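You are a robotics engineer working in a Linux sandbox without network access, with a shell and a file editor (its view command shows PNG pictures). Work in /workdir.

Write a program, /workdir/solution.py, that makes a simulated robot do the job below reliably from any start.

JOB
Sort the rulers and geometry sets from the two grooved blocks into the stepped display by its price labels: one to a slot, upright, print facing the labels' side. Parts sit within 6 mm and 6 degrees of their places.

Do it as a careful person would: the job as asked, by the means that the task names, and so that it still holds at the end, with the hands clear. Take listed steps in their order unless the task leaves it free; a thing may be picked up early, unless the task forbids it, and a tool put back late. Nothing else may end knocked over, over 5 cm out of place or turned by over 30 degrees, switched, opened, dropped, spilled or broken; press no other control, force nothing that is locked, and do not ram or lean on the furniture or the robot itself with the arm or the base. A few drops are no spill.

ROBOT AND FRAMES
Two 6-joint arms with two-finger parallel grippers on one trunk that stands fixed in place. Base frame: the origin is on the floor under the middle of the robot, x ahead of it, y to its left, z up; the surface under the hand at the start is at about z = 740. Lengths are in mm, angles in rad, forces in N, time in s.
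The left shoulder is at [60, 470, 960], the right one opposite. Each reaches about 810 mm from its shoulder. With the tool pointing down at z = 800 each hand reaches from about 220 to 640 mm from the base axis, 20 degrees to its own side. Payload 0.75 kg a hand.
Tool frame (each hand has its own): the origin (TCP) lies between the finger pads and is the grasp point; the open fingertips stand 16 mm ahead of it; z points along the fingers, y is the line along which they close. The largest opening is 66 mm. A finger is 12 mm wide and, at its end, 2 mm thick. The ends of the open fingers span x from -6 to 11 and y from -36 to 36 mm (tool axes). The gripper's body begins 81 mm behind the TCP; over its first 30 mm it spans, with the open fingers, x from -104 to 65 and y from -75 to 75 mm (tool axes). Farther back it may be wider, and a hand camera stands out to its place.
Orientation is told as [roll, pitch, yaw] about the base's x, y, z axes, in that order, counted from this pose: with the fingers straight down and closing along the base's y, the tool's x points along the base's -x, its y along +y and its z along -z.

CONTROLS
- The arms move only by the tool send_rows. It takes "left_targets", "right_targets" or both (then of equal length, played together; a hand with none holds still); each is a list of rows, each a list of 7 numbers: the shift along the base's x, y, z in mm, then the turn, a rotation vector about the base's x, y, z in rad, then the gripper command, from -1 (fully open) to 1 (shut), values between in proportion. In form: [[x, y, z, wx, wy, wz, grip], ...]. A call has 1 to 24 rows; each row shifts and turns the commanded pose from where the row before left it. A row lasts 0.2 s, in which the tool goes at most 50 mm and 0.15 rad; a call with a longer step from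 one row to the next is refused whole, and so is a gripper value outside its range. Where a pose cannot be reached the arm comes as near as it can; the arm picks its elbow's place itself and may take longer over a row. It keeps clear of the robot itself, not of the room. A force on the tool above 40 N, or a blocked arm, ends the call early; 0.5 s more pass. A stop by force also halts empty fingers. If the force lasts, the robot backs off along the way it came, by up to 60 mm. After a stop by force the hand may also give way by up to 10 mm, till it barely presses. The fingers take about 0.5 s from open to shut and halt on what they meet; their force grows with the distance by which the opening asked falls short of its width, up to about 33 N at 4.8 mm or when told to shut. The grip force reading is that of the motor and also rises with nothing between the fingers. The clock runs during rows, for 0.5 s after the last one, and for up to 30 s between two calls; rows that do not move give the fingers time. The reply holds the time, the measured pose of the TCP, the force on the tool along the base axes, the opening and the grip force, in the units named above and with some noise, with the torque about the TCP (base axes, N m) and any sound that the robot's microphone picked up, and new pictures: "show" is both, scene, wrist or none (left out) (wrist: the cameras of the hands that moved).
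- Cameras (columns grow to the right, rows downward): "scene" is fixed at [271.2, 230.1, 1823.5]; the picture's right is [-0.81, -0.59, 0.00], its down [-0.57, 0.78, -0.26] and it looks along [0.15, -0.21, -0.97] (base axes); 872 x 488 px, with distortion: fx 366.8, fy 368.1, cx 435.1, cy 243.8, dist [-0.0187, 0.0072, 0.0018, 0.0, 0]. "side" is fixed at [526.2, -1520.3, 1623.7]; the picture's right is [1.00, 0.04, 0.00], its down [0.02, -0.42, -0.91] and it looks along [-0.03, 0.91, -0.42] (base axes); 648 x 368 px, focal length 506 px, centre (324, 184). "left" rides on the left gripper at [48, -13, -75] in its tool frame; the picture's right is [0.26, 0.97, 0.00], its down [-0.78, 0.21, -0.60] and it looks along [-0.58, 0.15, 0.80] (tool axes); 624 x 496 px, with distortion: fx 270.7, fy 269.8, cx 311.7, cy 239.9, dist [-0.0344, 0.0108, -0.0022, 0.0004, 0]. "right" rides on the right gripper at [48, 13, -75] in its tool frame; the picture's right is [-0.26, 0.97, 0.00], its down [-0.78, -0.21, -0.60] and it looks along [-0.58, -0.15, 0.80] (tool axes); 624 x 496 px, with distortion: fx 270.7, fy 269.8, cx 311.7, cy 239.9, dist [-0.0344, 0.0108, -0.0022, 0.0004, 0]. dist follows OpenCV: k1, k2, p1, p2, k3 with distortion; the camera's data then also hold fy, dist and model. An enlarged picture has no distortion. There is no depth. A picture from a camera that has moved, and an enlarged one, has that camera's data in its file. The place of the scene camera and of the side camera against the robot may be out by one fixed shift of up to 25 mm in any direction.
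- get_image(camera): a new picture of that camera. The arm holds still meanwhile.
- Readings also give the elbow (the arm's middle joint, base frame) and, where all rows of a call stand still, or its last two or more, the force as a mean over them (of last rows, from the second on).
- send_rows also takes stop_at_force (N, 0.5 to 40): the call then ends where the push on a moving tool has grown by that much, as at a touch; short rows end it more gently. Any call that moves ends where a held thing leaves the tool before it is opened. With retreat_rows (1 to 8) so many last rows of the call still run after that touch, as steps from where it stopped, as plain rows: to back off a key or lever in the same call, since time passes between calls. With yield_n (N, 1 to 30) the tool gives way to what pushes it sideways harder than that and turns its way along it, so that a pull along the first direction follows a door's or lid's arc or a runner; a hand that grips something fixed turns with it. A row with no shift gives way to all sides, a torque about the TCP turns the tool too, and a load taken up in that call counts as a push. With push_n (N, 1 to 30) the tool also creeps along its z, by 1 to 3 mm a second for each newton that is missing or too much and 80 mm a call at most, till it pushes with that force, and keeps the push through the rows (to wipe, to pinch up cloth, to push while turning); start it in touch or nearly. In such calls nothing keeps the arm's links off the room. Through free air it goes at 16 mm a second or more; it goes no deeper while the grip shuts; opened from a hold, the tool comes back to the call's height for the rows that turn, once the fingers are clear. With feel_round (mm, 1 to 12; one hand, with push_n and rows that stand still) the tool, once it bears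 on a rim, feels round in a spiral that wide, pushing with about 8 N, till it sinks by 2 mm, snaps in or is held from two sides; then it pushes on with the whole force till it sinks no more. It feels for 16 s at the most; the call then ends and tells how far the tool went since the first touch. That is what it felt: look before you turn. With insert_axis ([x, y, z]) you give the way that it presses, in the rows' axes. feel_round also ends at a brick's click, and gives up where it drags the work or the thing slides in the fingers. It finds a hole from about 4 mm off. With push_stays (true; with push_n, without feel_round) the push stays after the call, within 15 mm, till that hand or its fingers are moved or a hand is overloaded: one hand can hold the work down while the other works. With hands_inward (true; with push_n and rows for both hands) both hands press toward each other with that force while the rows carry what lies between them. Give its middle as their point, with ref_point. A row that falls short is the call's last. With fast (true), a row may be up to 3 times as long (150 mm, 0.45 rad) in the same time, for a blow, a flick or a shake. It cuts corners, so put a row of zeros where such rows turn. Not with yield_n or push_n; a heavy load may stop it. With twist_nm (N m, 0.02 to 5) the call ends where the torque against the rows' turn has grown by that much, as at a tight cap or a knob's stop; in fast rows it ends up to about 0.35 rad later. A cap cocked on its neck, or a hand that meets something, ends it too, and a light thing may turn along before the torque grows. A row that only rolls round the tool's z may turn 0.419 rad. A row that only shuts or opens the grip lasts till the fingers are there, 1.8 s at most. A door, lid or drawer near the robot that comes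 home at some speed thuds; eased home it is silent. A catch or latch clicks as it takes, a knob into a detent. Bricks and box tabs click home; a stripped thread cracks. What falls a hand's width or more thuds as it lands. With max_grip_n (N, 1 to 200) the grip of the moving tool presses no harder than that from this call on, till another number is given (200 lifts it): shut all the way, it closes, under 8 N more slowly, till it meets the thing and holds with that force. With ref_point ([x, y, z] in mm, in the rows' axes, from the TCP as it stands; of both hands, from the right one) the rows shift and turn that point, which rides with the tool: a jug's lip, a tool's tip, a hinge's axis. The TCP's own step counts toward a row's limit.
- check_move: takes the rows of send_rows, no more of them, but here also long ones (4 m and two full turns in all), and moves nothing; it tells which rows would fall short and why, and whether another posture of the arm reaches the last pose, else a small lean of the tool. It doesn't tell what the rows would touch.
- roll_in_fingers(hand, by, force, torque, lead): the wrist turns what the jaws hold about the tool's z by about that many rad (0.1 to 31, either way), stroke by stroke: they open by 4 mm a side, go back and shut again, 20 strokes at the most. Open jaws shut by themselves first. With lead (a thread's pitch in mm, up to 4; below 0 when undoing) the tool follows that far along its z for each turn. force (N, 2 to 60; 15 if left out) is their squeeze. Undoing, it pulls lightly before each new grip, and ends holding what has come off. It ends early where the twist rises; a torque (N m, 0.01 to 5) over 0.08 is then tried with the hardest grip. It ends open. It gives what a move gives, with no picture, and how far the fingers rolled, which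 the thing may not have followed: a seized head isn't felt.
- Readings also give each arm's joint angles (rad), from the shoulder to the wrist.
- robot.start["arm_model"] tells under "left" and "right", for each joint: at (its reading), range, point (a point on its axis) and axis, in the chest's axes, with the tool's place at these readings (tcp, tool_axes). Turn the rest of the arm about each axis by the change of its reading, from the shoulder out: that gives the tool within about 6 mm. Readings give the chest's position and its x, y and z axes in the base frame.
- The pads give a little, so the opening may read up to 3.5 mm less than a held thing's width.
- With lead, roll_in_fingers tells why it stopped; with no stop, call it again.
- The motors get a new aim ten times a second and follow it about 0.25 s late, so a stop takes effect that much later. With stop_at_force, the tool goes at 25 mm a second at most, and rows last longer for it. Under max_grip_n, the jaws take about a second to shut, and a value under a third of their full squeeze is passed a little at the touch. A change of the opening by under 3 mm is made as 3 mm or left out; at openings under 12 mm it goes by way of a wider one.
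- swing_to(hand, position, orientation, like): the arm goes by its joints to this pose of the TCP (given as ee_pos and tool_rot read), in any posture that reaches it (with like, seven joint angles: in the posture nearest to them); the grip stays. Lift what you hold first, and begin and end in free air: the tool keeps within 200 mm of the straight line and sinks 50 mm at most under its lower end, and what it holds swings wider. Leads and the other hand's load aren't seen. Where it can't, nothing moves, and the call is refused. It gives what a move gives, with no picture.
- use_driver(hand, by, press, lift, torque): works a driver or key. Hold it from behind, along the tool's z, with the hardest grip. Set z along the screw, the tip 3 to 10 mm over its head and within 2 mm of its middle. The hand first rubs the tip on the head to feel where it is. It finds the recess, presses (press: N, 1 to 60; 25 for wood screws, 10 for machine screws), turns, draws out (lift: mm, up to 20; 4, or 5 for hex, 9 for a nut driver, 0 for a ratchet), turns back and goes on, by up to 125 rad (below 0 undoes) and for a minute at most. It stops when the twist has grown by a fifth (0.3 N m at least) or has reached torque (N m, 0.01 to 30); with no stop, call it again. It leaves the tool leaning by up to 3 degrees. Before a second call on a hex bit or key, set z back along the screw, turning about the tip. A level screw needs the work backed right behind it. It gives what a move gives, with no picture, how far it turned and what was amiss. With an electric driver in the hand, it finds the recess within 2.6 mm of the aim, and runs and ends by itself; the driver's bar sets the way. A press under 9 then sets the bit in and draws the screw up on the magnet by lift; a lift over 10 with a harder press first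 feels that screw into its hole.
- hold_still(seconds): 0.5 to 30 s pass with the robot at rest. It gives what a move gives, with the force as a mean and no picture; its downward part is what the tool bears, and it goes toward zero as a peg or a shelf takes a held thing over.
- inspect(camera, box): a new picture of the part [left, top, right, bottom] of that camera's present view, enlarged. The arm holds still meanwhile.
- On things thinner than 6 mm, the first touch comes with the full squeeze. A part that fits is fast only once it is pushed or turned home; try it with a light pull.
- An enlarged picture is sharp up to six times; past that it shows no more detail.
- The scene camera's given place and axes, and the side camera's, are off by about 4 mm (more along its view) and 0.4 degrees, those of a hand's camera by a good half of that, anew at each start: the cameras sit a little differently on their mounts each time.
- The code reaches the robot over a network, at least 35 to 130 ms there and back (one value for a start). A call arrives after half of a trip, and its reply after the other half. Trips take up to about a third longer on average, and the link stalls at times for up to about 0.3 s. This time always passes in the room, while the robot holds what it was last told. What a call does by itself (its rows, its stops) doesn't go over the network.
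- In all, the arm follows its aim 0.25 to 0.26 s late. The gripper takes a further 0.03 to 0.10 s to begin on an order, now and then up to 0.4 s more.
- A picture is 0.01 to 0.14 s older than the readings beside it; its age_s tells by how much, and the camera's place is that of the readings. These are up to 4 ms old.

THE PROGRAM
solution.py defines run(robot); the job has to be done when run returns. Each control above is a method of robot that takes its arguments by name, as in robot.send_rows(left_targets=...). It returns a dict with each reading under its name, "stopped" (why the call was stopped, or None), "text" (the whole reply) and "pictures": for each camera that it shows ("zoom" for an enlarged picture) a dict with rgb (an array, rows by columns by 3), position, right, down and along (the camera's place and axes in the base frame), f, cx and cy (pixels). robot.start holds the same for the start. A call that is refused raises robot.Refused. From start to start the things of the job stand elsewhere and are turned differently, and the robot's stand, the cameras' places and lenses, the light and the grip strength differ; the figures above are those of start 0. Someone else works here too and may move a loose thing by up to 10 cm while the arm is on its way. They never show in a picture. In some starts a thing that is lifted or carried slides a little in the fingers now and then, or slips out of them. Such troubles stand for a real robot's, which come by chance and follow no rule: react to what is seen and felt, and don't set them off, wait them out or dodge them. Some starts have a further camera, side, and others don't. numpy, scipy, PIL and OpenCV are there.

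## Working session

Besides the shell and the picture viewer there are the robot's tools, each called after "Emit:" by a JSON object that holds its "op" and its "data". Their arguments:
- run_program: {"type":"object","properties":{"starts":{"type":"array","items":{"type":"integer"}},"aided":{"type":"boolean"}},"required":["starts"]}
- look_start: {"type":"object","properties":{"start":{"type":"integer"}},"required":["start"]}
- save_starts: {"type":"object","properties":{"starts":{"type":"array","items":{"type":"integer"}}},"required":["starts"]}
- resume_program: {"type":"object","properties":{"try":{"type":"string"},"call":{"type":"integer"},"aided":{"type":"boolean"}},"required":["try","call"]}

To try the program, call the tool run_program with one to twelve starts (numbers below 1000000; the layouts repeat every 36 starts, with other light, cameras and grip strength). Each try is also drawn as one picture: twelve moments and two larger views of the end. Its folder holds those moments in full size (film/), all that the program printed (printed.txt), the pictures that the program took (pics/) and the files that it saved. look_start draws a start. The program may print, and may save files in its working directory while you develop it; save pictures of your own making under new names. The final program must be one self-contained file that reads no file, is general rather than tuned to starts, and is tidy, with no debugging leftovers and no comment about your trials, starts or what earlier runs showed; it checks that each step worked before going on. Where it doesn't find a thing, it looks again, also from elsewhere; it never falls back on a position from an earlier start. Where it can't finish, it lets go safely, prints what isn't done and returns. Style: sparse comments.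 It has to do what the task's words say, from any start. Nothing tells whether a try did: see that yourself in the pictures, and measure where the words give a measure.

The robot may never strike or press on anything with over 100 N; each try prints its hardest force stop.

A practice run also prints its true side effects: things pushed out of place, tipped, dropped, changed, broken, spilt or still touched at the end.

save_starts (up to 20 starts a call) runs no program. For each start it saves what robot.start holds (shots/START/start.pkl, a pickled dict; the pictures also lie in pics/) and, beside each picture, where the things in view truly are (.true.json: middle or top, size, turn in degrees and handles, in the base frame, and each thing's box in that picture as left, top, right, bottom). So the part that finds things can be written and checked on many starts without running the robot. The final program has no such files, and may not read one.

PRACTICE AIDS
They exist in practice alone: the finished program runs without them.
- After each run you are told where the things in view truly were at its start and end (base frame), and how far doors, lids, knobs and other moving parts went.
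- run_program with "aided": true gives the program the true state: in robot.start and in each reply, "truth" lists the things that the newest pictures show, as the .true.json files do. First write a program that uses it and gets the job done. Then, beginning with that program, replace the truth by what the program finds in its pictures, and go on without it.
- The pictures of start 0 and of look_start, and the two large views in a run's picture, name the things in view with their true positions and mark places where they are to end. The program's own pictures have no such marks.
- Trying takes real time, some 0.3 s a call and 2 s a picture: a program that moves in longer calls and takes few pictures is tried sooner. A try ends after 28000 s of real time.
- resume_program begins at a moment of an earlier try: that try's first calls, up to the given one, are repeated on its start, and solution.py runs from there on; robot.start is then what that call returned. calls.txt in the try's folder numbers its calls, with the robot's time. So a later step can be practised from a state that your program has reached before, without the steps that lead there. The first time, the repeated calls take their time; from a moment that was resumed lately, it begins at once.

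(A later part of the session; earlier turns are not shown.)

```bash
cd /workdir/dev; cat p2_vision.py p3_print.py
```

```text
# ---------------------------------------------------------------- pictures


class View:
    """A picture with its camera; T may be corrected, `given` stays as reported."""

    def __init__(self, picture, balls=None):
        self.rgb = np.asarray(picture['rgb'], np.float32)
        self.given = pose(picture['position'], Rotation.from_matrix(
            np.array([picture['right'], picture['down'], picture['along']]).T).as_matrix())
        self.T = self.given
        self.f = np.array([picture['f'], picture.get('fy', picture['f'])])
        self.centre = np.array([picture['cx'], picture['cy']])
        self.dist = picture.get('dist')
        self.size = np.array(self.rgb.shape[1::-1])
        self.balls = balls
        self.grey = self.rgb.mean(2)
        self.wood = np.maximum(self.rgb[..., 0] - 0.7 * self.rgb[..., 2], 0)

    @property
    def eye(self):
        return self.T[:3, 3]

    def project(self, points, T=None):
        T = self.T if T is None else T
        c = (np.asarray(points, float) - T[:3, 3]) @ T[:3, :3]
        p = np.clip(c[..., :2] / np.maximum(c[..., 2:], 1.0), -3, 3)
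        if self.dist is not None:
            k1, k2, p1, p2, _ = self.dist
            x, y = p[..., 0], p[..., 1]
            r = x * x + y * y
            p = p * (1 + k1 * r + k2 * r * r)[..., None] + np.stack(
                [2 * p1 * x * y + p2 * (r + 2 * x * x), p1 * (r + 2 * y * y) + 2 * p2 * x * y], -1)
        return p * self.f + self.centre

    def scale(self, points):
        """Pixels to the millimetre at these points."""
        return self.f[0] / np.maximum((points - self.eye) @ self.T[:3, 2], 20)

    def inside(self, pixels, rim=3):
        return ((pixels >= rim) & (pixels <= self.size - 1 - rim)).all(-1)

    def sees(self, points, boxes=()):
        seen = self.inside(self.project(points)) & ~hidden_by_boxes(self.eye, points, boxes)
        return seen if self.balls is None else seen & ~hidden_by_balls(self.eye, points, *self.balls)

    def flat(self, image, T, xs, ys):
        """The plane z = 0 of the frame T as a picture, and where it was in view."""
        x, y = np.meshgrid(xs, ys)
        pixels = self.project(apply(T, np.dstack([x, y, 0 * x])))
        return sample(image, pixels), self.inside(pixels, 0)


def sample(image, pixels):
    p = pixels.astype(np.float32).reshape(-1, pixels.shape[-2], 2)
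    out = [cv2.remap(image, p[k:k + 30000], None, cv2.INTER_LINEAR, borderMode=cv2.BORDER_REPLICATE)
           for k in range(0, len(p), 30000)]
    return np.concatenate(out).reshape(pixels.shape[:-1] + image.shape[2:])


def blur(image, sigma):
    return cv2.GaussianBlur(image, (0, 0), sigma)


def hidden_by_boxes(eye, points, boxes):
    hidden = np.zeros(len(points), bool)
    for T, half in boxes:
        into = inverse(T)
        a = apply(into, eye)
        d = apply(into, points) - a + 1e-9
        t0, t1 = (-half - a) / d, (half - a) / d
        enter, leave = np.minimum(t0, t1).max(1), np.maximum(t0, t1).min(1)
        hidden |= (enter < leave) & (leave > 0) & (enter < 1 - 3 / np.linalg.norm(d, axis=1))
    return hidden


def hidden_by_balls(eye, points, centres, radii):
    d, c = points - eye, centres - eye
    length = np.linalg.norm(d, axis=1)[:, None]
    along = np.clip((d / length) @ c.T, 0, length)
    away = (c * c).sum(1)
    miss = away - 2 * along * ((d / length) @ c.T) + along ** 2
    return ((miss < radii ** 2) & (away > (radii + 3) ** 2)).any(1)


# ---------------------------------------------------------------- the display and the blocks


def edge_points(a, b, bright, face, spacing):
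    """Rows of: point, way to the brighter side, way along, a face that has to be in view."""
    a, b = np.array(a, float), np.array(b, float)
    n = max(2, int(np.linalg.norm(b - a) / spacing))
    return [[*(a + (b - a) * (k + 0.5) / n), *bright, *unit(b - a), *face] for k in range(n)]


def opening_points(x, y, z, length, width, spacing):
    rows = []
    for s in (-1, 1):
        rows += edge_points([x - length + 2, y + s * width, z], [x + length - 2, y + s * width, z],
                            [0, s, 0], UP, spacing)
        rows += edge_points([x + s * length, y - width / 2, z], [x + s * length, y + width / 2, z],
                            [s, 0, 0], UP, width / 3.1)
    return rows


def display_edges():
    (length, depth), rows = DISPLAY_HALF, []
    for slot in SLOTS:
        rows += opening_points(*slot_mouth(slot), *COLUMNS[slot[0]][1:], 7)
    for y, z in zip(STEP_Y, STEP_Z):
        for s in (-1, 1):
            rows += edge_points([s * length, y - 17, z], [s * length, y + 17, z], [-s, 0, 0], UP, 8)
        rows += edge_points([-length, y - 21, z], [length, y - 21, z], [0, 1, 0], UP if y < -50 else [0, -1, 0], 24)
    return np.array(rows + edge_points([-length, depth, z], [length, depth, z], [0, -1, 0], UP, 16))


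def block_edges():
    (a, b), rows = BLOCK_HALF, []
    for y in GROOVE_Y:
        rows += opening_points(0, y, BLOCK_TOP, *GROOVE_HALF, 9)
    for s in (-1, 1):
        rows += edge_points([-a, s * b, BLOCK_TOP], [a, s * b, BLOCK_TOP], [0, -s, 0], [0, -s, 0], 8)
        rows += edge_points([s * a, -b, BLOCK_TOP], [s * a, b, BLOCK_TOP], [-s, 0, 0], [-s, 0, 0], 8)
        rows += edge_points([-a, s * b, 0], [a, s * b, 0], UP, [0, s, 0], 16)
        rows += edge_points([s * a, -b, 0], [s * a, b, 0], UP, [s, 0, 0], 16)
    return np.array(rows)


EDGES = {'display': display_edges(), 'block': block_edges()}
# The share of the edges in view that has to fit, after a narrow search and after a wide one.
LEAST_SHARE = {'display': (0.45, 0.76), 'block': (0.33, 0.42)}


def solid_boxes(shape, T):
    return display_boxes(T) if shape == 'display' else [block_box(T)]


def visible_edges(view, shape, T, boxes=()):
    rows = EDGES[shape]
    points = apply(T, rows[:, :3])
    bright, along, face = (rows[:, k:k + 3] @ T[:3, :3].T for k in (3, 6, 9))
    seen = (((view.eye - points) * face).sum(1) > 0) & view.sees(points, [*solid_boxes(shape, T), *boxes])
    return points[seen], bright[seen], along[seen]


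def edge_image(view, shape):
    return view.grey if shape == 'display' else view.wood


def contrast(view, shape, points, bright, shifts, rolls=(0.0,)):
    """How well the edges fit when shifted (in the room) and rolled about the line of sight."""
    middle = points.mean(0)
    image = np.log(blur(edge_image(view, shape), max(0.7, view.scale(middle))) + 12)
    moves = view.project(middle + shifts) - view.project(middle)
    scores = []
    for roll in rolls:
        R = turn(unit(middle - view.eye) * roll)
        light, dark = (sample(image, view.project((points + s * bright - middle) @ R.T + middle) + moves[:, None])
                       for s in (3, -3))
        scores.append(np.clip(light - dark, -0.5, 0.5).mean(1))
    return np.array(scores)


def grid(reach, step, a, b):
    s = np.arange(-reach, reach + step / 2, step)
    return (s[:, None, None] * a + s[None, :, None] * b).reshape(-1, 3)


def find_edges(view, shape, points, bright, along, reach):
    at = view.project(points)
    tangent = unit(view.project(points + along) - at + 1e-9)
    normal = tangent[:, ::-1] * [1, -1]
    normal *= np.sign(((view.project(points + bright) - at) * normal).sum(1))[:, None]
    span = np.maximum(reach * view.scale(points), 2.0)
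    t = np.linspace(-1, 1, 33)
    pixels = at[:, None] + (span[:, None] * t)[..., None] * normal[:, None]
    image = blur(edge_image(view, shape), 0.7)
    profile = sum(sample(image, pixels + k * tangent[:, None]) for k in (-1, 0, 1)) / 3
    slope = gaussian_filter1d(profile, 1.5, axis=1, order=1, mode='nearest') * 16 / span[:, None]
    k = np.clip((slope * (1 - 0.35 * t * t)).argmax(1), 1, len(t) - 2)
    a, b, c = (slope[np.arange(len(k)), k + j] for j in (-1, 0, 1))
    offset = (t[k] + np.clip(0.5 * (a - c) / np.minimum(a - 2 * b + c, -1e-6), -1, 1) / 16) * span
    good = (b > 1.5 + 0.025 * profile.max(1)) & (np.abs(t[k]) < 0.9) & view.inside(pixels, 1).all(1)
    return at + offset[:, None] * normal, normal, good


def robust_fit(residuals, x, spread, scale, rounds=4):
    """Gauss-Newton with Cauchy weights and a prior about zero; gives x and its covariance."""
    prior = np.diag(1 / np.asarray(spread, float) ** 2)
    for _ in range(rounds):
        r = residuals(x)
        J = np.stack([(residuals(x + d) - r) / d.sum() for d in np.diag(np.asarray(spread) * 1e-4)], 1)
        w = 1 / (scale ** 2 + r ** 2)
        H = J.T @ (J * w[:, None]) + prior
        x = x - np.linalg.solve(H, J.T @ (w * r) + prior @ x)
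    return x, np.linalg.inv(H)


def fit_edges(view, shape, T, placing, x, spread, boxes=(), reaches=(4, 2.5, 2, 2)):
    """Fits x, where placing(x) moves the thing as the camera sees it; gives x, covariance, share and count."""
    for reach in reaches:
        now = placing(x) @ T
        points, bright, along = visible_edges(view, shape, now, boxes)
        if len(points) < 25:
            return x, None, 0.0, 0
        found, normal, good = find_edges(view, shape, points, bright, along, reach)
        before = apply(inverse(placing(x)), points)[good]
        scale = view.scale(points)[good]

        def residuals(y):
            return ((view.project(apply(placing(y), before)) - found[good]) * normal[good]).sum(1) / scale

        x, covariance = robust_fit(residuals, x, spread, reach / 4, 3)
    count = int((np.abs(residuals(x)) < np.maximum(0.7, 0.6 / scale)).sum())
    return x, covariance, count / len(points), count


def locate_camera(view, shape, T, reach=30.0, boxes=()):
    """Corrects view.T by a thing whose pose is known; gives the covariance of the correction, or None."""
    points, bright, _ = visible_edges(view, shape, T, boxes)
    if len(points) < 40:
        return None
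    middle, start, wide = points.mean(0), view.T, bool(reach > 20)
    sight = unit(middle - view.eye)
    across = unit(np.cross(sight, start[:3, 1]))
    shifts = grid(reach, 2.5 if wide else 2.0, across, np.cross(sight, across))
    rolls = np.arange(-3, 4) * 0.03 * min(1.0, reach / 40)
    keep = slice(None, None, 1 + len(points) // 220)
    score = contrast(view, shape, points[keep], bright[keep], shifts, rolls)
    score -= 0.02 * (shifts ** 2).sum(1) / reach ** 2
    fits = []
    # The rows of slots look alike, so a wide search weighs several peaks.
    for _ in range(4 if wide else 1):
        r, s = np.unravel_index(score.argmax(), score.shape)
        score[:, np.linalg.norm(shifts - shifts[s], axis=1) < 14] = -1
        swing = turn(np.cross(sight, shifts[s]) / np.linalg.norm(middle - view.eye)) @ turn(sight * rolls[r])
        first = np.r_[0, 0, 0, turn_vector(start[:3, :3].T @ swing.T @ start[:3, :3])]
        fits.append(fit_edges(view, shape, T, lambda y: start @ inverse(nudged(start, y)), first,
                              [5, 5, 5, 0.04, 0.04, 0.04], boxes, (6, 4, 2.5, 2, 2)[not wide:]))
    x, covariance, share, count = max(fits, key=lambda f: f[2] * f[3])
    view.share = share, count
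    if share < LEAST_SHARE[shape][wide] or count < 45:
        return None
    view.T = nudged(start, x)
    return covariance


def likeliest_shift(view, shape, points, bright, reach, rolls):
    shifts, keep = grid(reach, 2.0, *np.eye(3)[:2]), slice(None, None, 1 + len(points) // 220)
    score = contrast(view, shape, points[keep], bright[keep], shifts, rolls)
    r, s = np.unravel_index(score.argmax(), score.shape)
    return score.max(), shifts[s], rolls[r]


def locate_thing(view, shape, T, reach=12.0, boxes=(), lift=1.0):
    """Corrects the pose of a thing on the table; gives it with the count and the share of edges that fit."""
    points, bright, _ = visible_edges(view, shape, T, boxes)
    if len(points) < 40:
        return T, 0, 0.0
    _, shift, roll = likeliest_shift(view, shape, points, bright, reach, np.arange(-2, 3) * 0.025)
    middle = points.mean(0)

    def placing(y):
        return pose(middle + y[:3], about(2, y[3])) @ pose(-middle)

    x, _, share, count = fit_edges(view, shape, T, placing, np.r_[shift[:2], 0, -roll], [30, 30, lift, 0.2], boxes)
    return placing(x) @ T, count, share


def seek_thing(view, shape, T, reach, riders):
    """Looks for a thing that may have been moved, with the boxes that ride on it; gives its pose or None."""
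    guesses = []
    for shift, yaw in itertools.product(grid(reach, 45.0, *np.eye(3)[:2]), np.arange(-5, 6) * reach / 900):
        guess = shifted(T @ pose(R=about(2, yaw)), shift)
        boxes = [(guess @ inverse(T) @ B, half) for B, half in riders]
        points, bright, _ = visible_edges(view, shape, guess, boxes)
        if len(points) > 60:
            score, shift, _ = likeliest_shift(view, shape, points, bright, 24, np.array([-0.025, 0.025]))
            guesses.append((score, shifted(guess, shift), [(shifted(B, shift), half) for B, half in boxes]))
    fits = [locate_thing(view, shape, guess, 6, boxes) for _, guess, boxes in sorted(guesses, key=lambda g: -g[0])[:8]]
    T, count, share = max(fits, key=lambda f: f[1] * f[2], default=(T, 0, 0))
    return T if count > 50 and share > LEAST_SHARE[shape][1] else None


TABLE_X, TABLE_Y = np.arange(150.0, 900, 2), np.arange(-640.0, 760, 2)


def search_display(view, lift=1.0):
    """Looks for the display anywhere on the table, by its dark slots."""
    level = TABLE + np.mean(STEP_Z)
    image, seen = view.flat(view.grey, pose([0, 0, level]), TABLE_X, TABLE_Y)
    closed = cv2.morphologyEx(blur(image, 0.6), cv2.MORPH_CLOSE, np.ones((7, 7), np.uint8))
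    dark = (image < 0.65 * closed) & (closed > 0.45 * np.percentile(closed[seen], 99)) & seen
    guesses = []
    for outline in cv2.findContours(dark.astype(np.uint8), cv2.RETR_LIST, cv2.CHAIN_APPROX_NONE)[0]:
        (u, v), sides, angle = cv2.minAreaRect(outline)
        if not (14 < max(sides) < 56 and min(sides) < 7):
            continue
        yaw = np.radians(angle) + (sides[0] < sides[1]) * np.pi / 2
        ray = np.array([TABLE_X[0] + 2 * u, TABLE_Y[0] + 2 * v, level]) - view.eye
        for slot, flip in itertools.product(SLOTS, (0, np.pi)):
            if abs(max(sides) - COLUMNS[slot[0]][1]) < 9:
                mouth = slot_mouth(slot)
                centre = view.eye + ray * (TABLE + mouth[2] - view.eye[2]) / ray[2] - about(2, yaw + flip) @ mouth
                guesses.append(on_table(*centre[:2], yaw + flip))
    if not guesses:
        return None
    spots = np.array([slot_mouth(s) + [k * COLUMNS[s[0]][1], 0, 0] for s in SLOTS for k in (-0.6, 0, 0.6)])
    pixels = np.round((apply(np.array(guesses), spots) - view.eye)
                      * ((level - view.eye[2]) / (TABLE + spots[:, 2:] - view.eye[2])) + view.eye)[..., :2]
    votes = sample(blur(dark.astype(np.float32), 1.5), (pixels - [TABLE_X[0], TABLE_Y[0]]) / 2).sum(1)
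    fits = [locate_thing(view, 'display', guesses[k], 6, lift=lift) for k in np.argsort(-votes)[:6]]
    T, count, share = max(fits, key=lambda f: f[1])
    return T if count > 90 and share > 0.55 else None


def search_blocks(view, lift=1.0):
    """Looks for the wooden blocks anywhere on the table; the better fits come first."""
    image, seen = view.flat(view.rgb, pose([0, 0, TABLE + BLOCK_TOP]), TABLE_X[::2], TABLE_Y[::2])
    wood = np.clip((image[..., 0] - image[..., 2]) / (image[..., 0] + 25) * 5 - 0.4, 0, 1) * seen
    wood = cv2.copyMakeBorder(wood.astype(np.float32), 40, 40, 40, 40, cv2.BORDER_REPLICATE)
    x, y = np.meshgrid(*[np.arange(-160.0, 161, 4)] * 2)
    yaws, maps = np.radians(np.arange(0, 90, 4)), []
    for yaw in yaws:
        out = np.maximum(np.abs(x * np.cos(yaw) + y * np.sin(yaw)), np.abs(y * np.cos(yaw) - x * np.sin(yaw)))
        pattern = (out < 97) / (out < 97).sum() - 0.8 * ((out > 108) & (out < 125)) / ((out > 108) & (out < 125)).sum()
        maps.append(cv2.matchTemplate(wood, pattern.astype(np.float32), cv2.TM_CCORR))
    maps, found = np.array(maps), []
    for _ in range(4):
        k, v, u = np.unravel_index(maps.argmax(), maps.shape)
        if maps[k, v, u] < 0.15:
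            break
        fits = [locate_thing(view, 'block', on_table(TABLE_X[2 * u], TABLE_Y[2 * v], yaws[k] + extra), 30, lift=lift)
                for extra in (-0.1, 0, 0.1, np.pi / 2 - 0.1, np.pi / 2, np.pi / 2 + 0.1)]
        T, count, share = max(fits, key=lambda f: f[1])
        if count > 50 and share > 0.35:
            found.append((count, T))
        maps[:, max(v - 42, 0):v + 42, max(u - 42, 0):u + 42] = -1
    return [T for _, T in sorted(found, key=lambda f: -f[0])]


def search_sign(view, display):
    """The foot of the leaning sign behind the display, or None."""
    rows = np.array(edge_points([0, -SIGN_HALF, 0], [0, SIGN_HALF, 0], [1, 0, 0], UP, 14)
                    + edge_points([0, -SIGN_HALF, 0], [45, -SIGN_HALF, 150], [0, 1, 0], UP, 10)
                    + edge_points([0, SIGN_HALF, 0], [45, SIGN_HALF, 150], [0, -1, 0], UP, 10))
    far = footprint('display', display)[:, 0].max()
    shifts, best = grid(170, 5.0, [0.7, 0, 0], [0, 1, 0]), (0.3, None)
    for yaw in np.arange(-0.3, 0.31, 0.04):
        T = on_table(max(far, 600) + 110, display[1, 3], yaw)
        points, bright = apply(T, rows[:, :3]) + shifts[:, None], 7 * rows[:, 3:6] @ T[:3, :3].T
        light, dark = (np.log(sample(view.grey, view.project(points + s * bright)) + 12) for s in (1, -1))
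        score = np.clip(light - dark, -0.5, 0.5)
        score = np.min([part.mean(1) for part in np.split(score, [30, 45], 1)], 0) / 2 + score.mean(1) / 2
        if score.max() > best[0]:
            best = score.max(), shifted(T, shifts[score.argmax()])
    return best[1]


# ---------------------------------------------------------------- the print on the items

CLEAR, WHITE, INK = (140, 145, 150), (215, 215, 215), (85, 88, 95)
GREEN, PURPLE = (70, 160, 150), (135, 85, 155)
VIOLET, BRIGHT_VIOLET, BLUE, DARK_BLUE = (138, 135, 180), (135, 128, 215), (175, 188, 220), (115, 135, 200)
RIM = 4


class Sketch:
    """A drawing of an item, in millimetres of its own frame."""
    FINE = 6

    def __init__(self, kind):
        self.width, _, self.height = SIZES[kind]
        self.rgb = np.full(((self.height + 2 * RIM) * self.FINE, (self.width + 2 * RIM) * self.FINE, 3), CLEAR, np.uint8)

    def at(self, points):
        return np.round((np.array(points) * [1, -1] + [self.width / 2 + RIM, self.height + RIM])
                        * self.FINE - 0.5).astype(np.int32)

    def patch(self, colour, *points):
        cv2.fillPoly(self.rgb, [self.at(points)], colour)

    def bar(self, colour, x0, x1, z0, z1):
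        self.patch(colour, (x0, z0), (x1, z0), (x1, z1), (x0, z1))

    def disc(self, colour, x, z, radius):
        cv2.circle(self.rgb, tuple(self.at((x, z)).tolist()), int(radius * self.FINE), colour, -1)

    def outline(self, colour, *points):
        cv2.polylines(self.rgb, [self.at(points)], True, colour, 4)

    def text(self, colour, words, x, z, across, tall, turns=0, bold=4):
        ink = cv2.putText(np.zeros((60, 30 * len(words)), np.uint8), words, (5, 40), 0, 1, 255, bold)
        left, top, w, h = cv2.boundingRect(ink)
        ink = np.rot90(ink[top:top + h, left:left + w], turns)
        (u0, v0), (u1, v1) = self.at([(x - across / 2, z + tall / 2), (x + across / 2, z - tall / 2)])
        self.rgb[v0:v1, u0:u1][cv2.resize(ink, (u1 - u0, v1 - v0)) > 127] = colour

    def scale(self, zero, length, unit):
        for k in range(10 * length + 1):
            reach = 8 if k % 10 == 0 else 6 if k % 5 == 0 else 4
            self.bar(INK, 15 - reach, 15, zero - k * unit - 0.1, zero - k * unit + 0.1)
        for k in range(length + 1):
            self.text(INK, str(k), 3.6, zero - 10 * k * unit, *((5, 3.6) if k < 10 else (4, 5.6)), turns=-1)


def sketch_ruler(kind, length, band):
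    s = Sketch(kind)
    edge, top = s.width / 2 - 1.5, s.height - 1.2
    s.scale(10 * length + 5.8, length, 0.995)
    s.bar(WHITE, -edge, edge, top - 23.5, top)
    s.disc(CLEAR, 0, top - 9, 2.8)
    for x in np.linspace(-edge, edge, 7)[:-1]:
        s.patch(GREEN, (x, top - 23.5), (x + edge / 3, top - 23.5), (x + edge / 6, top - 16.5))
    s.bar(WHITE, -16.4, 16.4, band, band + 50)
    s.bar(PURPLE, -16.4, 16.4, band, band + 10)
    s.disc(GREEN, 0, band + 34.7, 12)
    s.text(WHITE, str(length), 0, band + 37, 13.5, 9)
    s.text(WHITE, 'cm', 0, band + 28.7, 7.5, 3.2)
    s.text(INK, 'clear ruler', 0, band + 17, 25.5, 3.8, bold=2)
    s.text(WHITE, 'Padvarn', 0, band + 5, 21, 3.6, bold=2)
    s.text(INK, f'{length} cm  PS', -7, 2.8 * length + 8.8, 0.22 * length, 1.5 * length, turns=-1)
    for z in np.arange(0.5 * length + 5.5, 1.9 * length + 5.5, 0.9):
        s.bar(INK, -11, -2.5, z, z + 0.25)
    return s


def sketch_violet():
    s = Sketch('violet ruler')
    s.bar(BRIGHT_VIOLET, -16, 16, 1, 157)
    s.bar(VIOLET, -14.5, 14.5, 2, 156)
    s.scale(152.5, 15, 0.985)
    for k, colour in enumerate([(175, 90, 140), (100, 105, 200), (185, 180, 220)] * 3):
        s.disc(colour, -9.3, 143.3 - 16.35 * k, 2.2)
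    return s


def sketch_set(front):
    s = Sketch('geometry set')
    s.bar(WHITE, -45, 45, 2, 210)
    if not front:
        s.bar(GREEN, -45, -37.5, 2, 210)
        s.bar(CLEAR, -24, 22, 157, 177)
        for z in np.arange(123, 45, -7.3):
            s.bar((185, 185, 185), -33, 34, z - 1.2, z + 1.2)
        return s
    s.bar(GREEN, 29.5, 45, 2, 210)
    s.text(WHITE, 'GEOMETRY SET', 37, 107, 10, 114, turns=-1)
    s.patch(PURPLE, (-45, 5), (-45, 33), (-14, 5))
    s.text(WHITE, '4', -37, 14, 9, 12)
    s.text(PURPLE, 'Kavrenik', -7, 197, 51, 9, bold=2)
    s.bar(CLEAR, -40, -33, 33, 55)
    arc = np.c_[np.cos(np.linspace(-1.57, 1.57, 15)), np.sin(np.linspace(-1.57, 1.57, 15))]
    tools = [[(-34, 168), (29, 167), (-36, 60)], [(29, 152), (28, 53), (-21, 102)], (-15, 71) + 47.5 * arc]
    holes = [[(-23, 147), (4, 147), (-23, 101)], [(19, 122), (19, 82), (-1, 102)], (0, 72) + 23.5 * arc]
    for colour, shapes in ((BLUE, tools), (WHITE, holes)):
        for shape in shapes:
            s.patch(colour, *shape)
    for shape in tools + holes:
        s.outline(DARK_BLUE, *shape)
    return s


# Each kind as it looks from the front and from behind; the rulers' print shows through.
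SKETCHES = {'long ruler': [sketch_ruler('long ruler', 20, 107.6)] * 2,
            'short ruler': [sketch_ruler('short ruler', 15, 86.0)] * 2,
            'violet ruler': [sketch_violet()] * 2, 'geometry set': [sketch_set(True), sketch_set(False)]}
FACE = pose(R=about(0, np.pi / 2))


def traits(rgb, fine):
    """Fine and coarse shading and two hues of a flat picture with `fine` pixels to the millimetre, each evened out."""
    red, green, blue = np.moveaxis(np.log(rgb.astype(np.float32) + 12), -1, 0)
    grey = (red + green + blue) / 3
    out = []
    for layer, sharp, wide, faint in ((grey, 0.45, 1.5, 0.015), (grey, 1.2, 4, 0.03),
                                      (green - (red + blue) / 2, 0.9, 4, 0.02), (blue - (red + green) / 2, 0.9, 4, 0.025)):
        band = blur(layer, sharp * fine) - blur(layer, wide * fine)
        out.append(band / np.sqrt(blur(band ** 2, 1.5 * wide * fine) + faint ** 2))
    return np.dstack(out)


@functools.lru_cache
def pattern(kind, behind, fine):
    rgb = SKETCHES[kind][int(behind)].rgb
    return traits(cv2.resize(rgb, None, fx=fine / Sketch.FINE, fy=fine / Sketch.FINE, interpolation=cv2.INTER_AREA), fine)


def flat_traits(view, T, left, right, low, high, fine):
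    """The traits of a part of the plane of an item at T, top row first."""
    xs, zs = np.arange(left + 0.5 / fine, right, 1 / fine), np.arange(high - 0.5 / fine, low, -1 / fine)
    sharp = view.scale(apply(T, [0, 0, (low + high) / 2])) / fine
    rgb, seen = view.flat(blur(view.rgb, 0.4 * sharp) if sharp > 1.3 else view.rgb, T @ FACE, xs, zs)
    return traits(rgb, fine) * seen[..., None]


def turned_over(T):
    return T @ pose(R=about(2, np.pi))


def fit_print(view, kind, T, pivot, boxes=(), reach=16, swing=0.28, fine=2):
    """Seeks an item in its own plane, shifted and turned about a point of it; gives its pose and how well it fits."""
    width, _, height = SIZES[kind]
    model = pattern(kind, (view.eye - T[:3, 3]) @ T[:3, 1] > 0, fine)
    half, side = width // 2 + RIM + reach, int(swing * height) + 2
    bounds = -half - side, half + side, -RIM - reach - side, height + RIM + reach + side
    x, z = np.meshgrid(np.arange(bounds[0] + 2, bounds[1], 4), np.arange(bounds[3] - 2, bounds[2], -4))
    seen = view.sees(apply(T, np.c_[x.ravel(), np.zeros(x.size), z.ravel()]), boxes).reshape(x.shape)
    image = flat_traits(view, T, *bounds, fine)
    seen = cv2.resize(seen.astype(np.float32), image.shape[1::-1])[..., None]
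    rim = (side + reach) * fine
    energy = ((0.85 * seen[rim:-rim, rim:-rim] + 0.15) * model ** 2).sum()
    image *= seen
    centre = (np.array([half + side + pivot[0], bounds[3] - pivot[2]]) * fine - 0.5).tolist()
    size = 2 * half * fine, (height + 2 * (RIM + reach)) * fine

    def scores(angle):
        M = cv2.getRotationMatrix2D(centre, np.degrees(angle), 1) - [[0, 0, side * fine], [0, 0, side * fine]]
        liking = 1 - 0.04 * min(1, (angle / 0.02) ** 2)
        return cv2.matchTemplate(cv2.warpAffine(image, M, size), model, cv2.TM_CCORR) * liking / energy

    angles = np.arange(-swing, swing + 1e-6, 0.014)
    best = angles[np.argmax([scores(a).max() for a in angles])]
    angles = best + np.linspace(-0.01, 0.01, 9)
    maps = np.array([scores(a) for a in angles])
    k, v, u = np.unravel_index(maps.argmax(), maps.shape)
    move = pose(pivot, about(1, angles[k])) @ pose(np.array([u / fine - reach, 0, reach - v / fine]) - pivot)
    return T @ move, float(maps.max())


def in_groove(kind, groove, lean, x=0.0):
    """The pose, in a block's frame, of an item that leans to one side of a groove (1 or -1) or stands straight (0)."""
    play = GROOVE_HALF[1] - (2.25 if kind == 'geometry set' else 1.5)
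    return pose([x, GROOVE_Y[groove] - lean * play, BLOCK_TOP - GROOVE_DEPTH],
                about(0, -lean * np.arctan(2 * play / GROOVE_DEPTH)))


def groove_scores(view, block, kind, groove, lean, fine=1.5):
    """How well an item fits along a groove, facing one way and the other (2 x places), and the places."""
    width, _, height = SIZES[kind]
    T, low = block @ in_groove(kind, groove, lean), GROOVE_DEPTH + 2
    half = int(GROOVE_HALF[0]) + 1 + RIM
    image = flat_traits(view, T, -half, half, low, height + RIM, fine)
    behind = (view.eye - T[:3, 3]) @ T[:3, 1] > 0
    models = pattern(kind, behind, fine)[:len(image)], pattern(kind, not behind, fine)[:len(image), ::-1]
    scores = np.array([cv2.matchTemplate(image[:len(m)], np.ascontiguousarray(m), cv2.TM_CCORR)[0] / (m ** 2).sum() for m in models])
    return scores, np.arange(scores.shape[1]) / fine - half + width / 2 + RIM




class Survey:
    """Adds up what pictures show of the items in a block."""

    def __init__(self):
        self.sums, self.places, self.sights = {}, {}, []

    def add(self, view, block):
        self.sights.append(unit(view.eye - apply(block, 135 * UP)))
        for key in itertools.product(SIZES, range(len(GROOVE_Y)), (-1, 0, 1)):
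            scores, self.places[key[0]] = groove_scores(view, block, *key)
            self.sums[key] = self.sums.get(key, 0) + scores * (1 if key[2] else 0.8)

    def findings(self):
        """Score, kind and pose in the block of what may stand in it, the best first."""
        scores, found = {key: total / len(self.sights) for key, total in self.sums.items()}, []
        while True:
            kind, groove, lean = key = max(scores, key=lambda key: scores[key].max())
            face, k = np.unravel_index(scores[key].argmax(), scores[key].shape)
            if scores[key][face, k] < 0.03:
                return found
            T = in_groove(kind, groove, lean, self.places[kind][k])
            found.append((scores[key][face, k], kind, turned_over(T) if face else T))
            for (other, g, _), score in scores.items():
                if g == groove:
                    score[:, np.abs(self.places[other] - T[0, 3]) < (SIZES[kind][0] + SIZES[other][0]) / 2 - 3] = 0
```

```bash
cd /workdir/dev; cat p4_motion.py p5_world.py
```

```text
# ---------------------------------------------------------------- calibration

# Joint offsets, sag, the shoulder's place and the camera's mount.
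ARM_SPREAD = np.r_[0.025, 0.012, 0.012, 0.05, 0.035, 0.05, [0.004] * 4, [1.5] * 3, [2.5] * 3, [0.005] * 3]
THINGS = ('display', 'left block', 'right block')


def gravity_levers(q):
    fore, roll, bend = q[..., 1] + q[..., 2], q[..., 3], q[..., 4]
    return np.stack([0.6 * (np.sin(q[..., 1] + 0.2) + np.sin(fore)), np.sin(fore),
                     -np.sin(fore) * np.sin(bend) * np.sin(roll),
                     np.sin(fore) * np.cos(bend) * np.cos(roll) + np.cos(fore) * np.sin(bend)], -1)


class Calibration:
    """A Kalman filter over the errors of the arms and cameras, and the places of the things."""

    def __init__(self):
        spreads = {'left': ARM_SPREAD, 'right': ARM_SPREAD, 'scene': [15] * 3 + [0.01] * 3,
                   **{name: [100, 100, 1] for name in THINGS}}
        ends = np.cumsum([len(s) for s in spreads.values()])
        self.part = {name: np.arange(end - len(s), end) for (name, s), end in zip(spreads.items(), ends)}
        self.P = np.diag(np.concatenate(list(spreads.values())) ** 2)
        self.x = np.zeros(len(self.P))

    def offsets(self, hand, q, x=None):
        p = (self.x if x is None else x)[..., self.part[hand]]
        sag = p[..., 6:10] * gravity_levers(q)
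        return p[..., :6] + np.pad(sag, [(0, 0)] * (sag.ndim - 1) + [(1, 1)])

    def tool(self, hand, q, x=None):
        x = self.x if x is None else x
        return shifted(forward(hand, q + self.offsets(hand, q, x)), x[..., self.part[hand][10:13]])

    def readings_for(self, hand, T):
        q = posture(hand, shifted(T, -self.x[self.part[hand][10:13]]))[0]
        return q - self.offsets(hand, q)

    def camera(self, name, given, x=None):
        p = (self.x if x is None else x)[..., self.part[name][-6:]]
        if name in HANDS:
            given = self.tool(name, posture(name, given @ inverse(CAMERA_MOUNT[name]))[0], x) @ CAMERA_MOUNT[name]
        return given @ pose(p[..., :3], turn(p[..., 3:]))

    def thing(self, name, x=None):
        p = (self.x if x is None else x)[..., self.part[name]]
        return pose(p * [1, 1, 0] + TABLE * UP, about(2, p[..., 2]))

    def put(self, name, T, spread):
        k = self.part[name]
        self.x[k] = *T[:2, 3], yaw_of(T)
        self.P[k], self.P[:, k] = 0, 0
        self.loosen(name, spread)

    def loosen(self, name, spread):
        k = self.part[name]
        self.P[k, k] += np.array([spread, spread, spread / 150]) ** 2

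    def misfit(self, name, given, thing, seen, x):
        """How the camera's expected pose against a thing differs from the seen one, and the slopes of that."""
        steps = 1e-3 * np.sqrt(np.diag(self.P))
        xs = x + np.vstack([0 * steps, np.diag(steps)])
        E = inverse(seen) @ inverse(self.thing(thing, xs)) @ self.camera(name, given, xs)
        e = np.c_[E[:, :3, 3], turn_vector(E[:, :3, :3])]
        return e[0], (e[1:] - e[0]).T / steps

    def doubt(self, name, given, thing):
        """How far, in millimetres, the thing may lie from where this camera expects it."""
        seen = inverse(self.thing(thing)) @ self.camera(name, given)
        _, J = self.misfit(name, given, thing, seen, self.x)
        J = J[:3] + np.cross(J[3:].T, inverse(seen)[:3, 3]).T
        return np.sqrt(np.linalg.eigvalsh(J @ self.P @ J.T)[-1])

    def update(self, name, given, thing, seen, covariance):
        """Takes in a camera pose seen against a thing, unless it is too unlikely."""
        noise = 16 * covariance + np.diag([0.5] * 3 + [0.0014] * 3) ** 2
        x = self.x
        for _ in range(3):
            e, J = self.misfit(name, given, thing, seen, x)
            e = e + J @ (self.x - x)
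            S = J @ self.P @ J.T + noise
            K = np.linalg.solve(S, J @ self.P).T
            x = self.x - K @ e
        self.surprise = e @ np.linalg.solve(S, e)
        if self.surprise > 28:
            return False
        self.x, self.P = x, self.P - K @ S @ K.T
        return True


# ---------------------------------------------------------------- moving an arm

# A joint starts to move only when its command leads it by this much.
DEAD_BAND = np.array([3.5, 24, 7.5, 3.5, 4.5, 3]) / 1000
SHOULDER_STIFFNESS = 120.0
WIDEST = 66.0
TOOL_POINTS = ((0, 0, 10), (0, 0, -90), (40, 0, 10))


class Trouble(Exception):
    """A step did not work."""


class Moved(Trouble):
    """A thing is not where it was."""


class Blocked(Trouble):
    """There is no free way."""


class Missed(Trouble):
    """The fingers shut on nothing."""


class Dropped(Trouble):
    """The item is no longer in the hand."""


class Arm:
    def __init__(self, robot, hand, calibration):
        self.robot, self.hand, self.calibration = robot, hand, calibration
        self.slack, self.grip, self.stops, self.partner = np.zeros(6), -1.0, 0, None
        self.read(robot.start)

    @property
    def T(self):
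        return self.calibration.tool(self.hand, self.q)

    @property
    def posture(self):
        return self.q + self.calibration.offsets(self.hand, self.q)

    def read(self, reply):
        rot = Rotation.from_euler('xyz', reply[self.hand + '_tool_rot']).as_matrix()
        q = posture(self.hand, pose(reply[self.hand + '_ee_pos'], rot @ TOOL_DOWN))[0]
        joints = np.delete(reply[self.hand + '_joint angles'], 2)
        self.q = q if np.abs(q - joints).max() < 0.03 else joints
        self.opening = reply[self.hand + '_opening']
        self.force = np.array(reply[self.hand + '_force'])

    def rest(self, reply):
        """An arm at rest creeps toward its command."""
        command = self.q + self.slack
        self.read(reply)
        self.slack = np.clip(command - self.q, -DEAD_BAND, DEAD_BAND)

    def felt_slack(self):
        lever = (links(self.hand, self.q)[1] - shoulder(self.hand)) / 1000
        torque = np.cross(lever, self.force) @ about(2, -SIDE[self.hand] * self.q[0])[:, 1]
        return (0.8 - torque) / SHOULDER_STIFFNESS

    def send(self, rows):
        """Tells whether the rows ran to their end; the joints' friction alone can stop a stretched arm."""
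        reply = self.robot.send_rows(**{self.hand + '_targets': rows})
        self.read(reply)
        self.partner.rest(reply)
        stop = reply['stopped']
        self.stops = self.stops + 1 if stop else 0
        if stop:
            log('STOPPED', stop, self.force, self.opening)
            if 'force' not in stop and 'block' not in stop:
                raise Dropped(f'an item has left the {self.hand} hand')
            self.slack = np.zeros(6)
            if self.stops > 3:
                raise Trouble(f'the {self.hand} arm is held up')
        return not stop

    def rows_for(self, step, least=1):
        n = least + int(max(np.linalg.norm(step[:3]) / 49, np.linalg.norm(step[3:]) / 0.147))
        return [[*(step / n).tolist(), self.grip]] * n

    def drive(self, postures):
        """Goes through these joint readings, leading each joint across its dead band."""
        q, slack, rows = self.q, self.slack, []
        last = forward(self.hand, q + slack)
        for target in postures:
            lead = np.clip(slack + 15 * (target - q), -0.8 * DEAD_BAND, 0.8 * DEAD_BAND)
            slack = np.where(target > q, np.maximum(slack, lead), np.minimum(slack, lead))
            q, T = target, forward(self.hand, target + slack)
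            rows += self.rows_for(step_between(last, T))
            last = T
        near = np.abs(np.array(postures) - self.q).max() < 0.12
        if not all(self.send(rows[k:k + 24]) for k in range(0, len(rows), 24)):
            return False
        log('drive', self.hand, len(rows), forward(self.hand, self.q)[:3, 3] - forward(self.hand, q)[:3, 3], ((self.q - q) * 1e3).round(), round(slack[1] * 1e3), round(self.felt_slack() * 1e3))
        self.slack = np.clip(slack + (q - self.q if near else 0.25 * slack), -DEAD_BAND, DEAD_BAND)
        self.slack[1] = (self.slack[1] + np.clip(self.felt_slack(), -DEAD_BAND[1], DEAD_BAND[1])) / 2
        return True

    def follow(self, path):
        """Runs along dense postures, slowly at both ends."""
        path = path - self.calibration.offsets(self.hand, path)
        T = forward(self.hand, path)
        turns = np.linalg.norm(turn_vector(T[1:, :3, :3] @ np.swapaxes(T[:-1, :3, :3], 1, 2)), axis=1)
        effort = np.maximum.reduce([np.linalg.norm(np.diff(T[:, :3, 3], axis=0), axis=1) / 40, turns / 0.13,
                                    np.abs(np.diff(path, axis=0)).max(1) / 0.16])
        done = np.cumsum(effort)
        time = np.r_[0, np.cumsum(effort / np.clip(0.3 + 0.35 * np.minimum(done, done[-1] - done), 0, 1))]
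        ticks = np.linspace(0, time[-1], int(time[-1]) + 2)[1:]
        return self.drive(np.stack([np.interp(ticks, time, joint) for joint in path.T], 1))

    def step_to(self, goal, rows=2):
        way = between(self.T, goal, np.arange(1, rows + 1) / rows)
        self.drive(self.calibration.readings_for(self.hand, way))

    def shift(self, step):
        """Shifts and turns the commanded pose by itself, wherever the tool is."""
        return self.send(self.rows_for(np.asarray(step, float), 2))

    def haul(self, goal):
        """Moves against a load: the command leads the tool as far as that takes, and is eased at the end."""
        start, lead = self.T, step_between(forward(self.hand, self.q), forward(self.hand, self.q + self.slack))
        way = step_between(start, goal)[:3]
        for _ in range(30):
            before = self.T
            done = step_between(start, before)[:3] @ way / (way @ way)
            log('haul', round(done, 2), lead * [1, 1, 1, 1e3, 1e3, 1e3], self.force)
            if done > 1 - 2 / np.linalg.norm(way) or np.linalg.norm(lead[:3]) > 55:
                break
            step = step_between(before, between(start, goal, [min(done + 6 / np.linalg.norm(way), 1.02)])[0])
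            step[2] *= 0.3
            whole = self.shift(step)
            lead = (lead + step - step_between(before, self.T)) * whole
        self.shift(-lead)
        self.slack = np.zeros(6)

    def miss(self, goal, points):
        return np.linalg.norm(apply(self.T, points) - apply(goal, points), axis=1).max()

    def glide(self, goal, step=15.0, within=1.5, points=TOOL_POINTS):
        """Goes straight, in short calls that each begin where the tool really is; tells if it got there."""
        start = self.T
        n = int(self.miss(goal, points) / step) + 1
        for T in between(start, goal, np.arange(1, n + 1) / n):
            self.step_to(T)
        for _ in range(4):
            if self.miss(goal, points) > within:
                self.step_to(goal, 1)
        return self.miss(goal, points) < within + 2

    def open_to(self, width):
        self.grip = 1 - 2 * width / WIDEST
        while not self.send([[0, 0, 0, 0, 0, 0, self.grip]] * 2):
            pass


# ---------------------------------------------------------------- the room

PARKED = {hand: pose([120, 230 * s, 1100], about(2, -0.9 * s) @ TOOL_DOWN) for hand, s in SIDE.items()}


def room_boxes(left):
    """The table, the robot's stand, and bounds that keep the hands near the things."""
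    here = np.eye(4)
    return [box(here, [720, 0, TABLE - 200], [500, 1500, 200]), box(here, [-10, 0, 640], [195, 620, 200]),
            box(here, [-200, 0, 1300], [45, 45, 600]), box(here, [0, left + 200, 1200], [1500, 200, 600]),
            box(here, [600, -1000, 800], [500, 280, 200]), box(here, [500, 0, 1700], [900, 1500, 200]),
            box(here, [1100, 0, 1200], [200, 1500, 600])]


def sign_box(sign, display):
    """The sign, or all the room where it may stand if it was not seen."""
    half = SIGN_HALF + 8
    if sign is None:
        sign, half = on_table(max(footprint('display', display)[:, 0].max() + 15, 620), display[1, 3], 0), half + 100
    return box(sign @ pose(R=about(1, SIGN_LEAN)), [94, 0, 150], [100, half, 150])


def looking(hand, eyes, target, rolls, lift=0.34):
    """Tool poses whose camera shows the target from these places, above the fingers."""
    sight = unit(target - eyes)
    across = unit(np.cross(sight, UP + 1e-6))
    R = np.stack([across, np.cross(sight, across), sight], -1) @ about(2, rolls) @ about(0, -np.asarray(lift))
    return pose(eyes, R) @ inverse(CAMERA_MOUNT[hand])


def seat(slot):
    return pose(slot_mouth(slot) - SLOT_DEPTH * UP)


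def standing_box(kind, T, in_display):
    return item_box(kind, T, 4.0 if in_display else 1.0)


class Item:
    def __init__(self, kind, holder, local):
        self.kind, self.holder, self.local = kind, holder, local
        self.home, self.slot = (holder, local), None
        # How much better the print has fitted the way round that it is taken to be than the other way.
        self.trust = 0.02


class World:
    """The robot and what it knows of the things around it."""

    def __init__(self, robot):
        self.robot, self.calibration = robot, Calibration()
        self.arms = {hand: Arm(robot, hand, self.calibration) for hand in HANDS}
        for hand, arm in self.arms.items():
            arm.partner = self.arms[OTHER[hand]]
        self.items, self.column_kinds = [], list(SIZES)
        self.sign, self.left_wall, self.unexplored = None, 600.0, list(THINGS[1:])
        self.rng = np.random.default_rng(0)

    def frame(self, name):
        return self.arms[name].T if name in HANDS else self.calibration.thing(name)

    def pose(self, item):
        return self.frame(item.holder) @ item.local

    def hand_to(self, item, holder):
        item.local, item.holder = inverse(self.frame(holder)) @ self.pose(item), holder

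    def held(self, hand):
        return next((item for item in self.items if item.holder == hand), None)

    def missing_kinds(self):
        """One entry for each slot that no known item is there for."""
        kinds = [self.column_kinds[column] for column, _ in SLOTS]
        for item in self.items:
            kinds.remove(item.kind)
        return kinds

    def room(self):
        return room_boxes(self.left_wall) + [self.sign]

    def solids(self):
        return [solid for name in THINGS for solid in solid_boxes(shape_of(name), self.frame(name))]

    def fixed_boxes(self):
        return self.room() + self.solids()

    def bound(self, name):
        """A box round a thing with all that may stand in it."""
        half = [DISPLAY_HALF[0], DISPLAY_HALF[1] + 10, 150] if name == 'display' else [*np.add(BLOCK_HALF, [0, 5]), 125]
        return box(self.frame(name), half[2] * UP, half)

    def rough_boxes(self):
        return self.room() + [self.bound(name) for name in THINGS]

    def item_boxes(self, without=None):
        return [standing_box(item.kind, self.pose(item), item.holder == 'display')
                for item in self.items if item.holder in THINGS and item is not without]

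    def boxes(self, without=None):
        if self.sign is None:
            return room_boxes(self.left_wall) + [box(np.eye(4), [620, 0, TABLE], [390, 700, 250]),
                                                 box(np.eye(4), [820, 0, TABLE], [200, 500, 290])]
        return self.fixed_boxes() + self.item_boxes(without) + [self.bound(name) for name in self.unexplored]

    def screens(self, wanted=lambda item: True):
        """The items, as boxes that hide what lies behind them."""
        return [item_box(item.kind, self.pose(item), 1.0) for item in self.items if wanted(item)]

    def carried(self, hand, bare=False):
        item, balls = self.held(hand), hand_balls(hand, max(self.arms[hand].opening, 3))
        return balls if item is None or bare else np.vstack([balls, item_balls(item.kind, item.local)])

    def body(self, hand, T=None, bare=False):
        """An arm's balls, as it stands or with its tool at T."""
        q = self.arms[hand].posture if T is None else posture(hand, T)[0]
        centres, radii = arm_balls(hand, q, self.carried(hand, bare))
        return centres[0], radii

    def space(self, hand, coming=()):
        """The room for an arm, also beside the coming tool poses of the other one."""
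        bodies = [self.body(OTHER[hand], T) for T in (None, *coming)]
        return Space(hand, self.carried(hand), self.boxes(), tuple(np.concatenate(part) for part in zip(*bodies)))

    def way(self, hand, T):
        q, ok = posture(hand, T)
        return route(self.space(hand), self.arms[hand].posture, q, self.rng) if ok else None

    def try_go(self, hand, T):
        for _ in range(4):
            if self.arms[hand].miss(T, TOOL_POINTS) < 6:
                return True
            path = self.way(hand, T)
            if path is None:
                break
            if self.arms[hand].follow(path):
                return True
        return False

    def park(self, hand):
        if not self.try_go(hand, PARKED[hand]):
            raise Blocked(f'the {hand} arm has no free way back')

    def withdraw(self, hand):
        """Leaves a place where the things are no longer known: straight up as far as need be, then home."""
        arm = self.arms[hand]
        low = (apply(arm.T, self.carried(hand)[:, :3])[:, 2]).min()
        q, ok = posture(hand, shifted(arm.T, np.arange(0, max(TABLE + 310 - low, 0), 8)[:, None] * UP))
        if ok.any():
            ok &= Space(hand, self.carried(hand), self.room(), self.body(OTHER[hand])).clearance(q) > 10
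        if np.cumprod(ok).sum() > 2:
            arm.follow(q[:np.cumprod(ok).sum()])
        self.try_go(hand, PARKED[hand])

    def go(self, hand, T, then=()):
        """Moves a hand to T; the other one makes room if it is in the way, now or of the poses that follow."""
        q = posture(hand, np.array([T, *then]))[0]
        crowded = ball_gaps(*arm_balls(hand, q, self.carried(hand)), *self.body(OTHER[hand])).min() < 30
        if not crowded and self.try_go(hand, T):
            return
        self.try_go(OTHER[hand], PARKED[OTHER[hand]])
        if not self.try_go(hand, T):
            raise Blocked(f'the {hand} arm has no free way')
```

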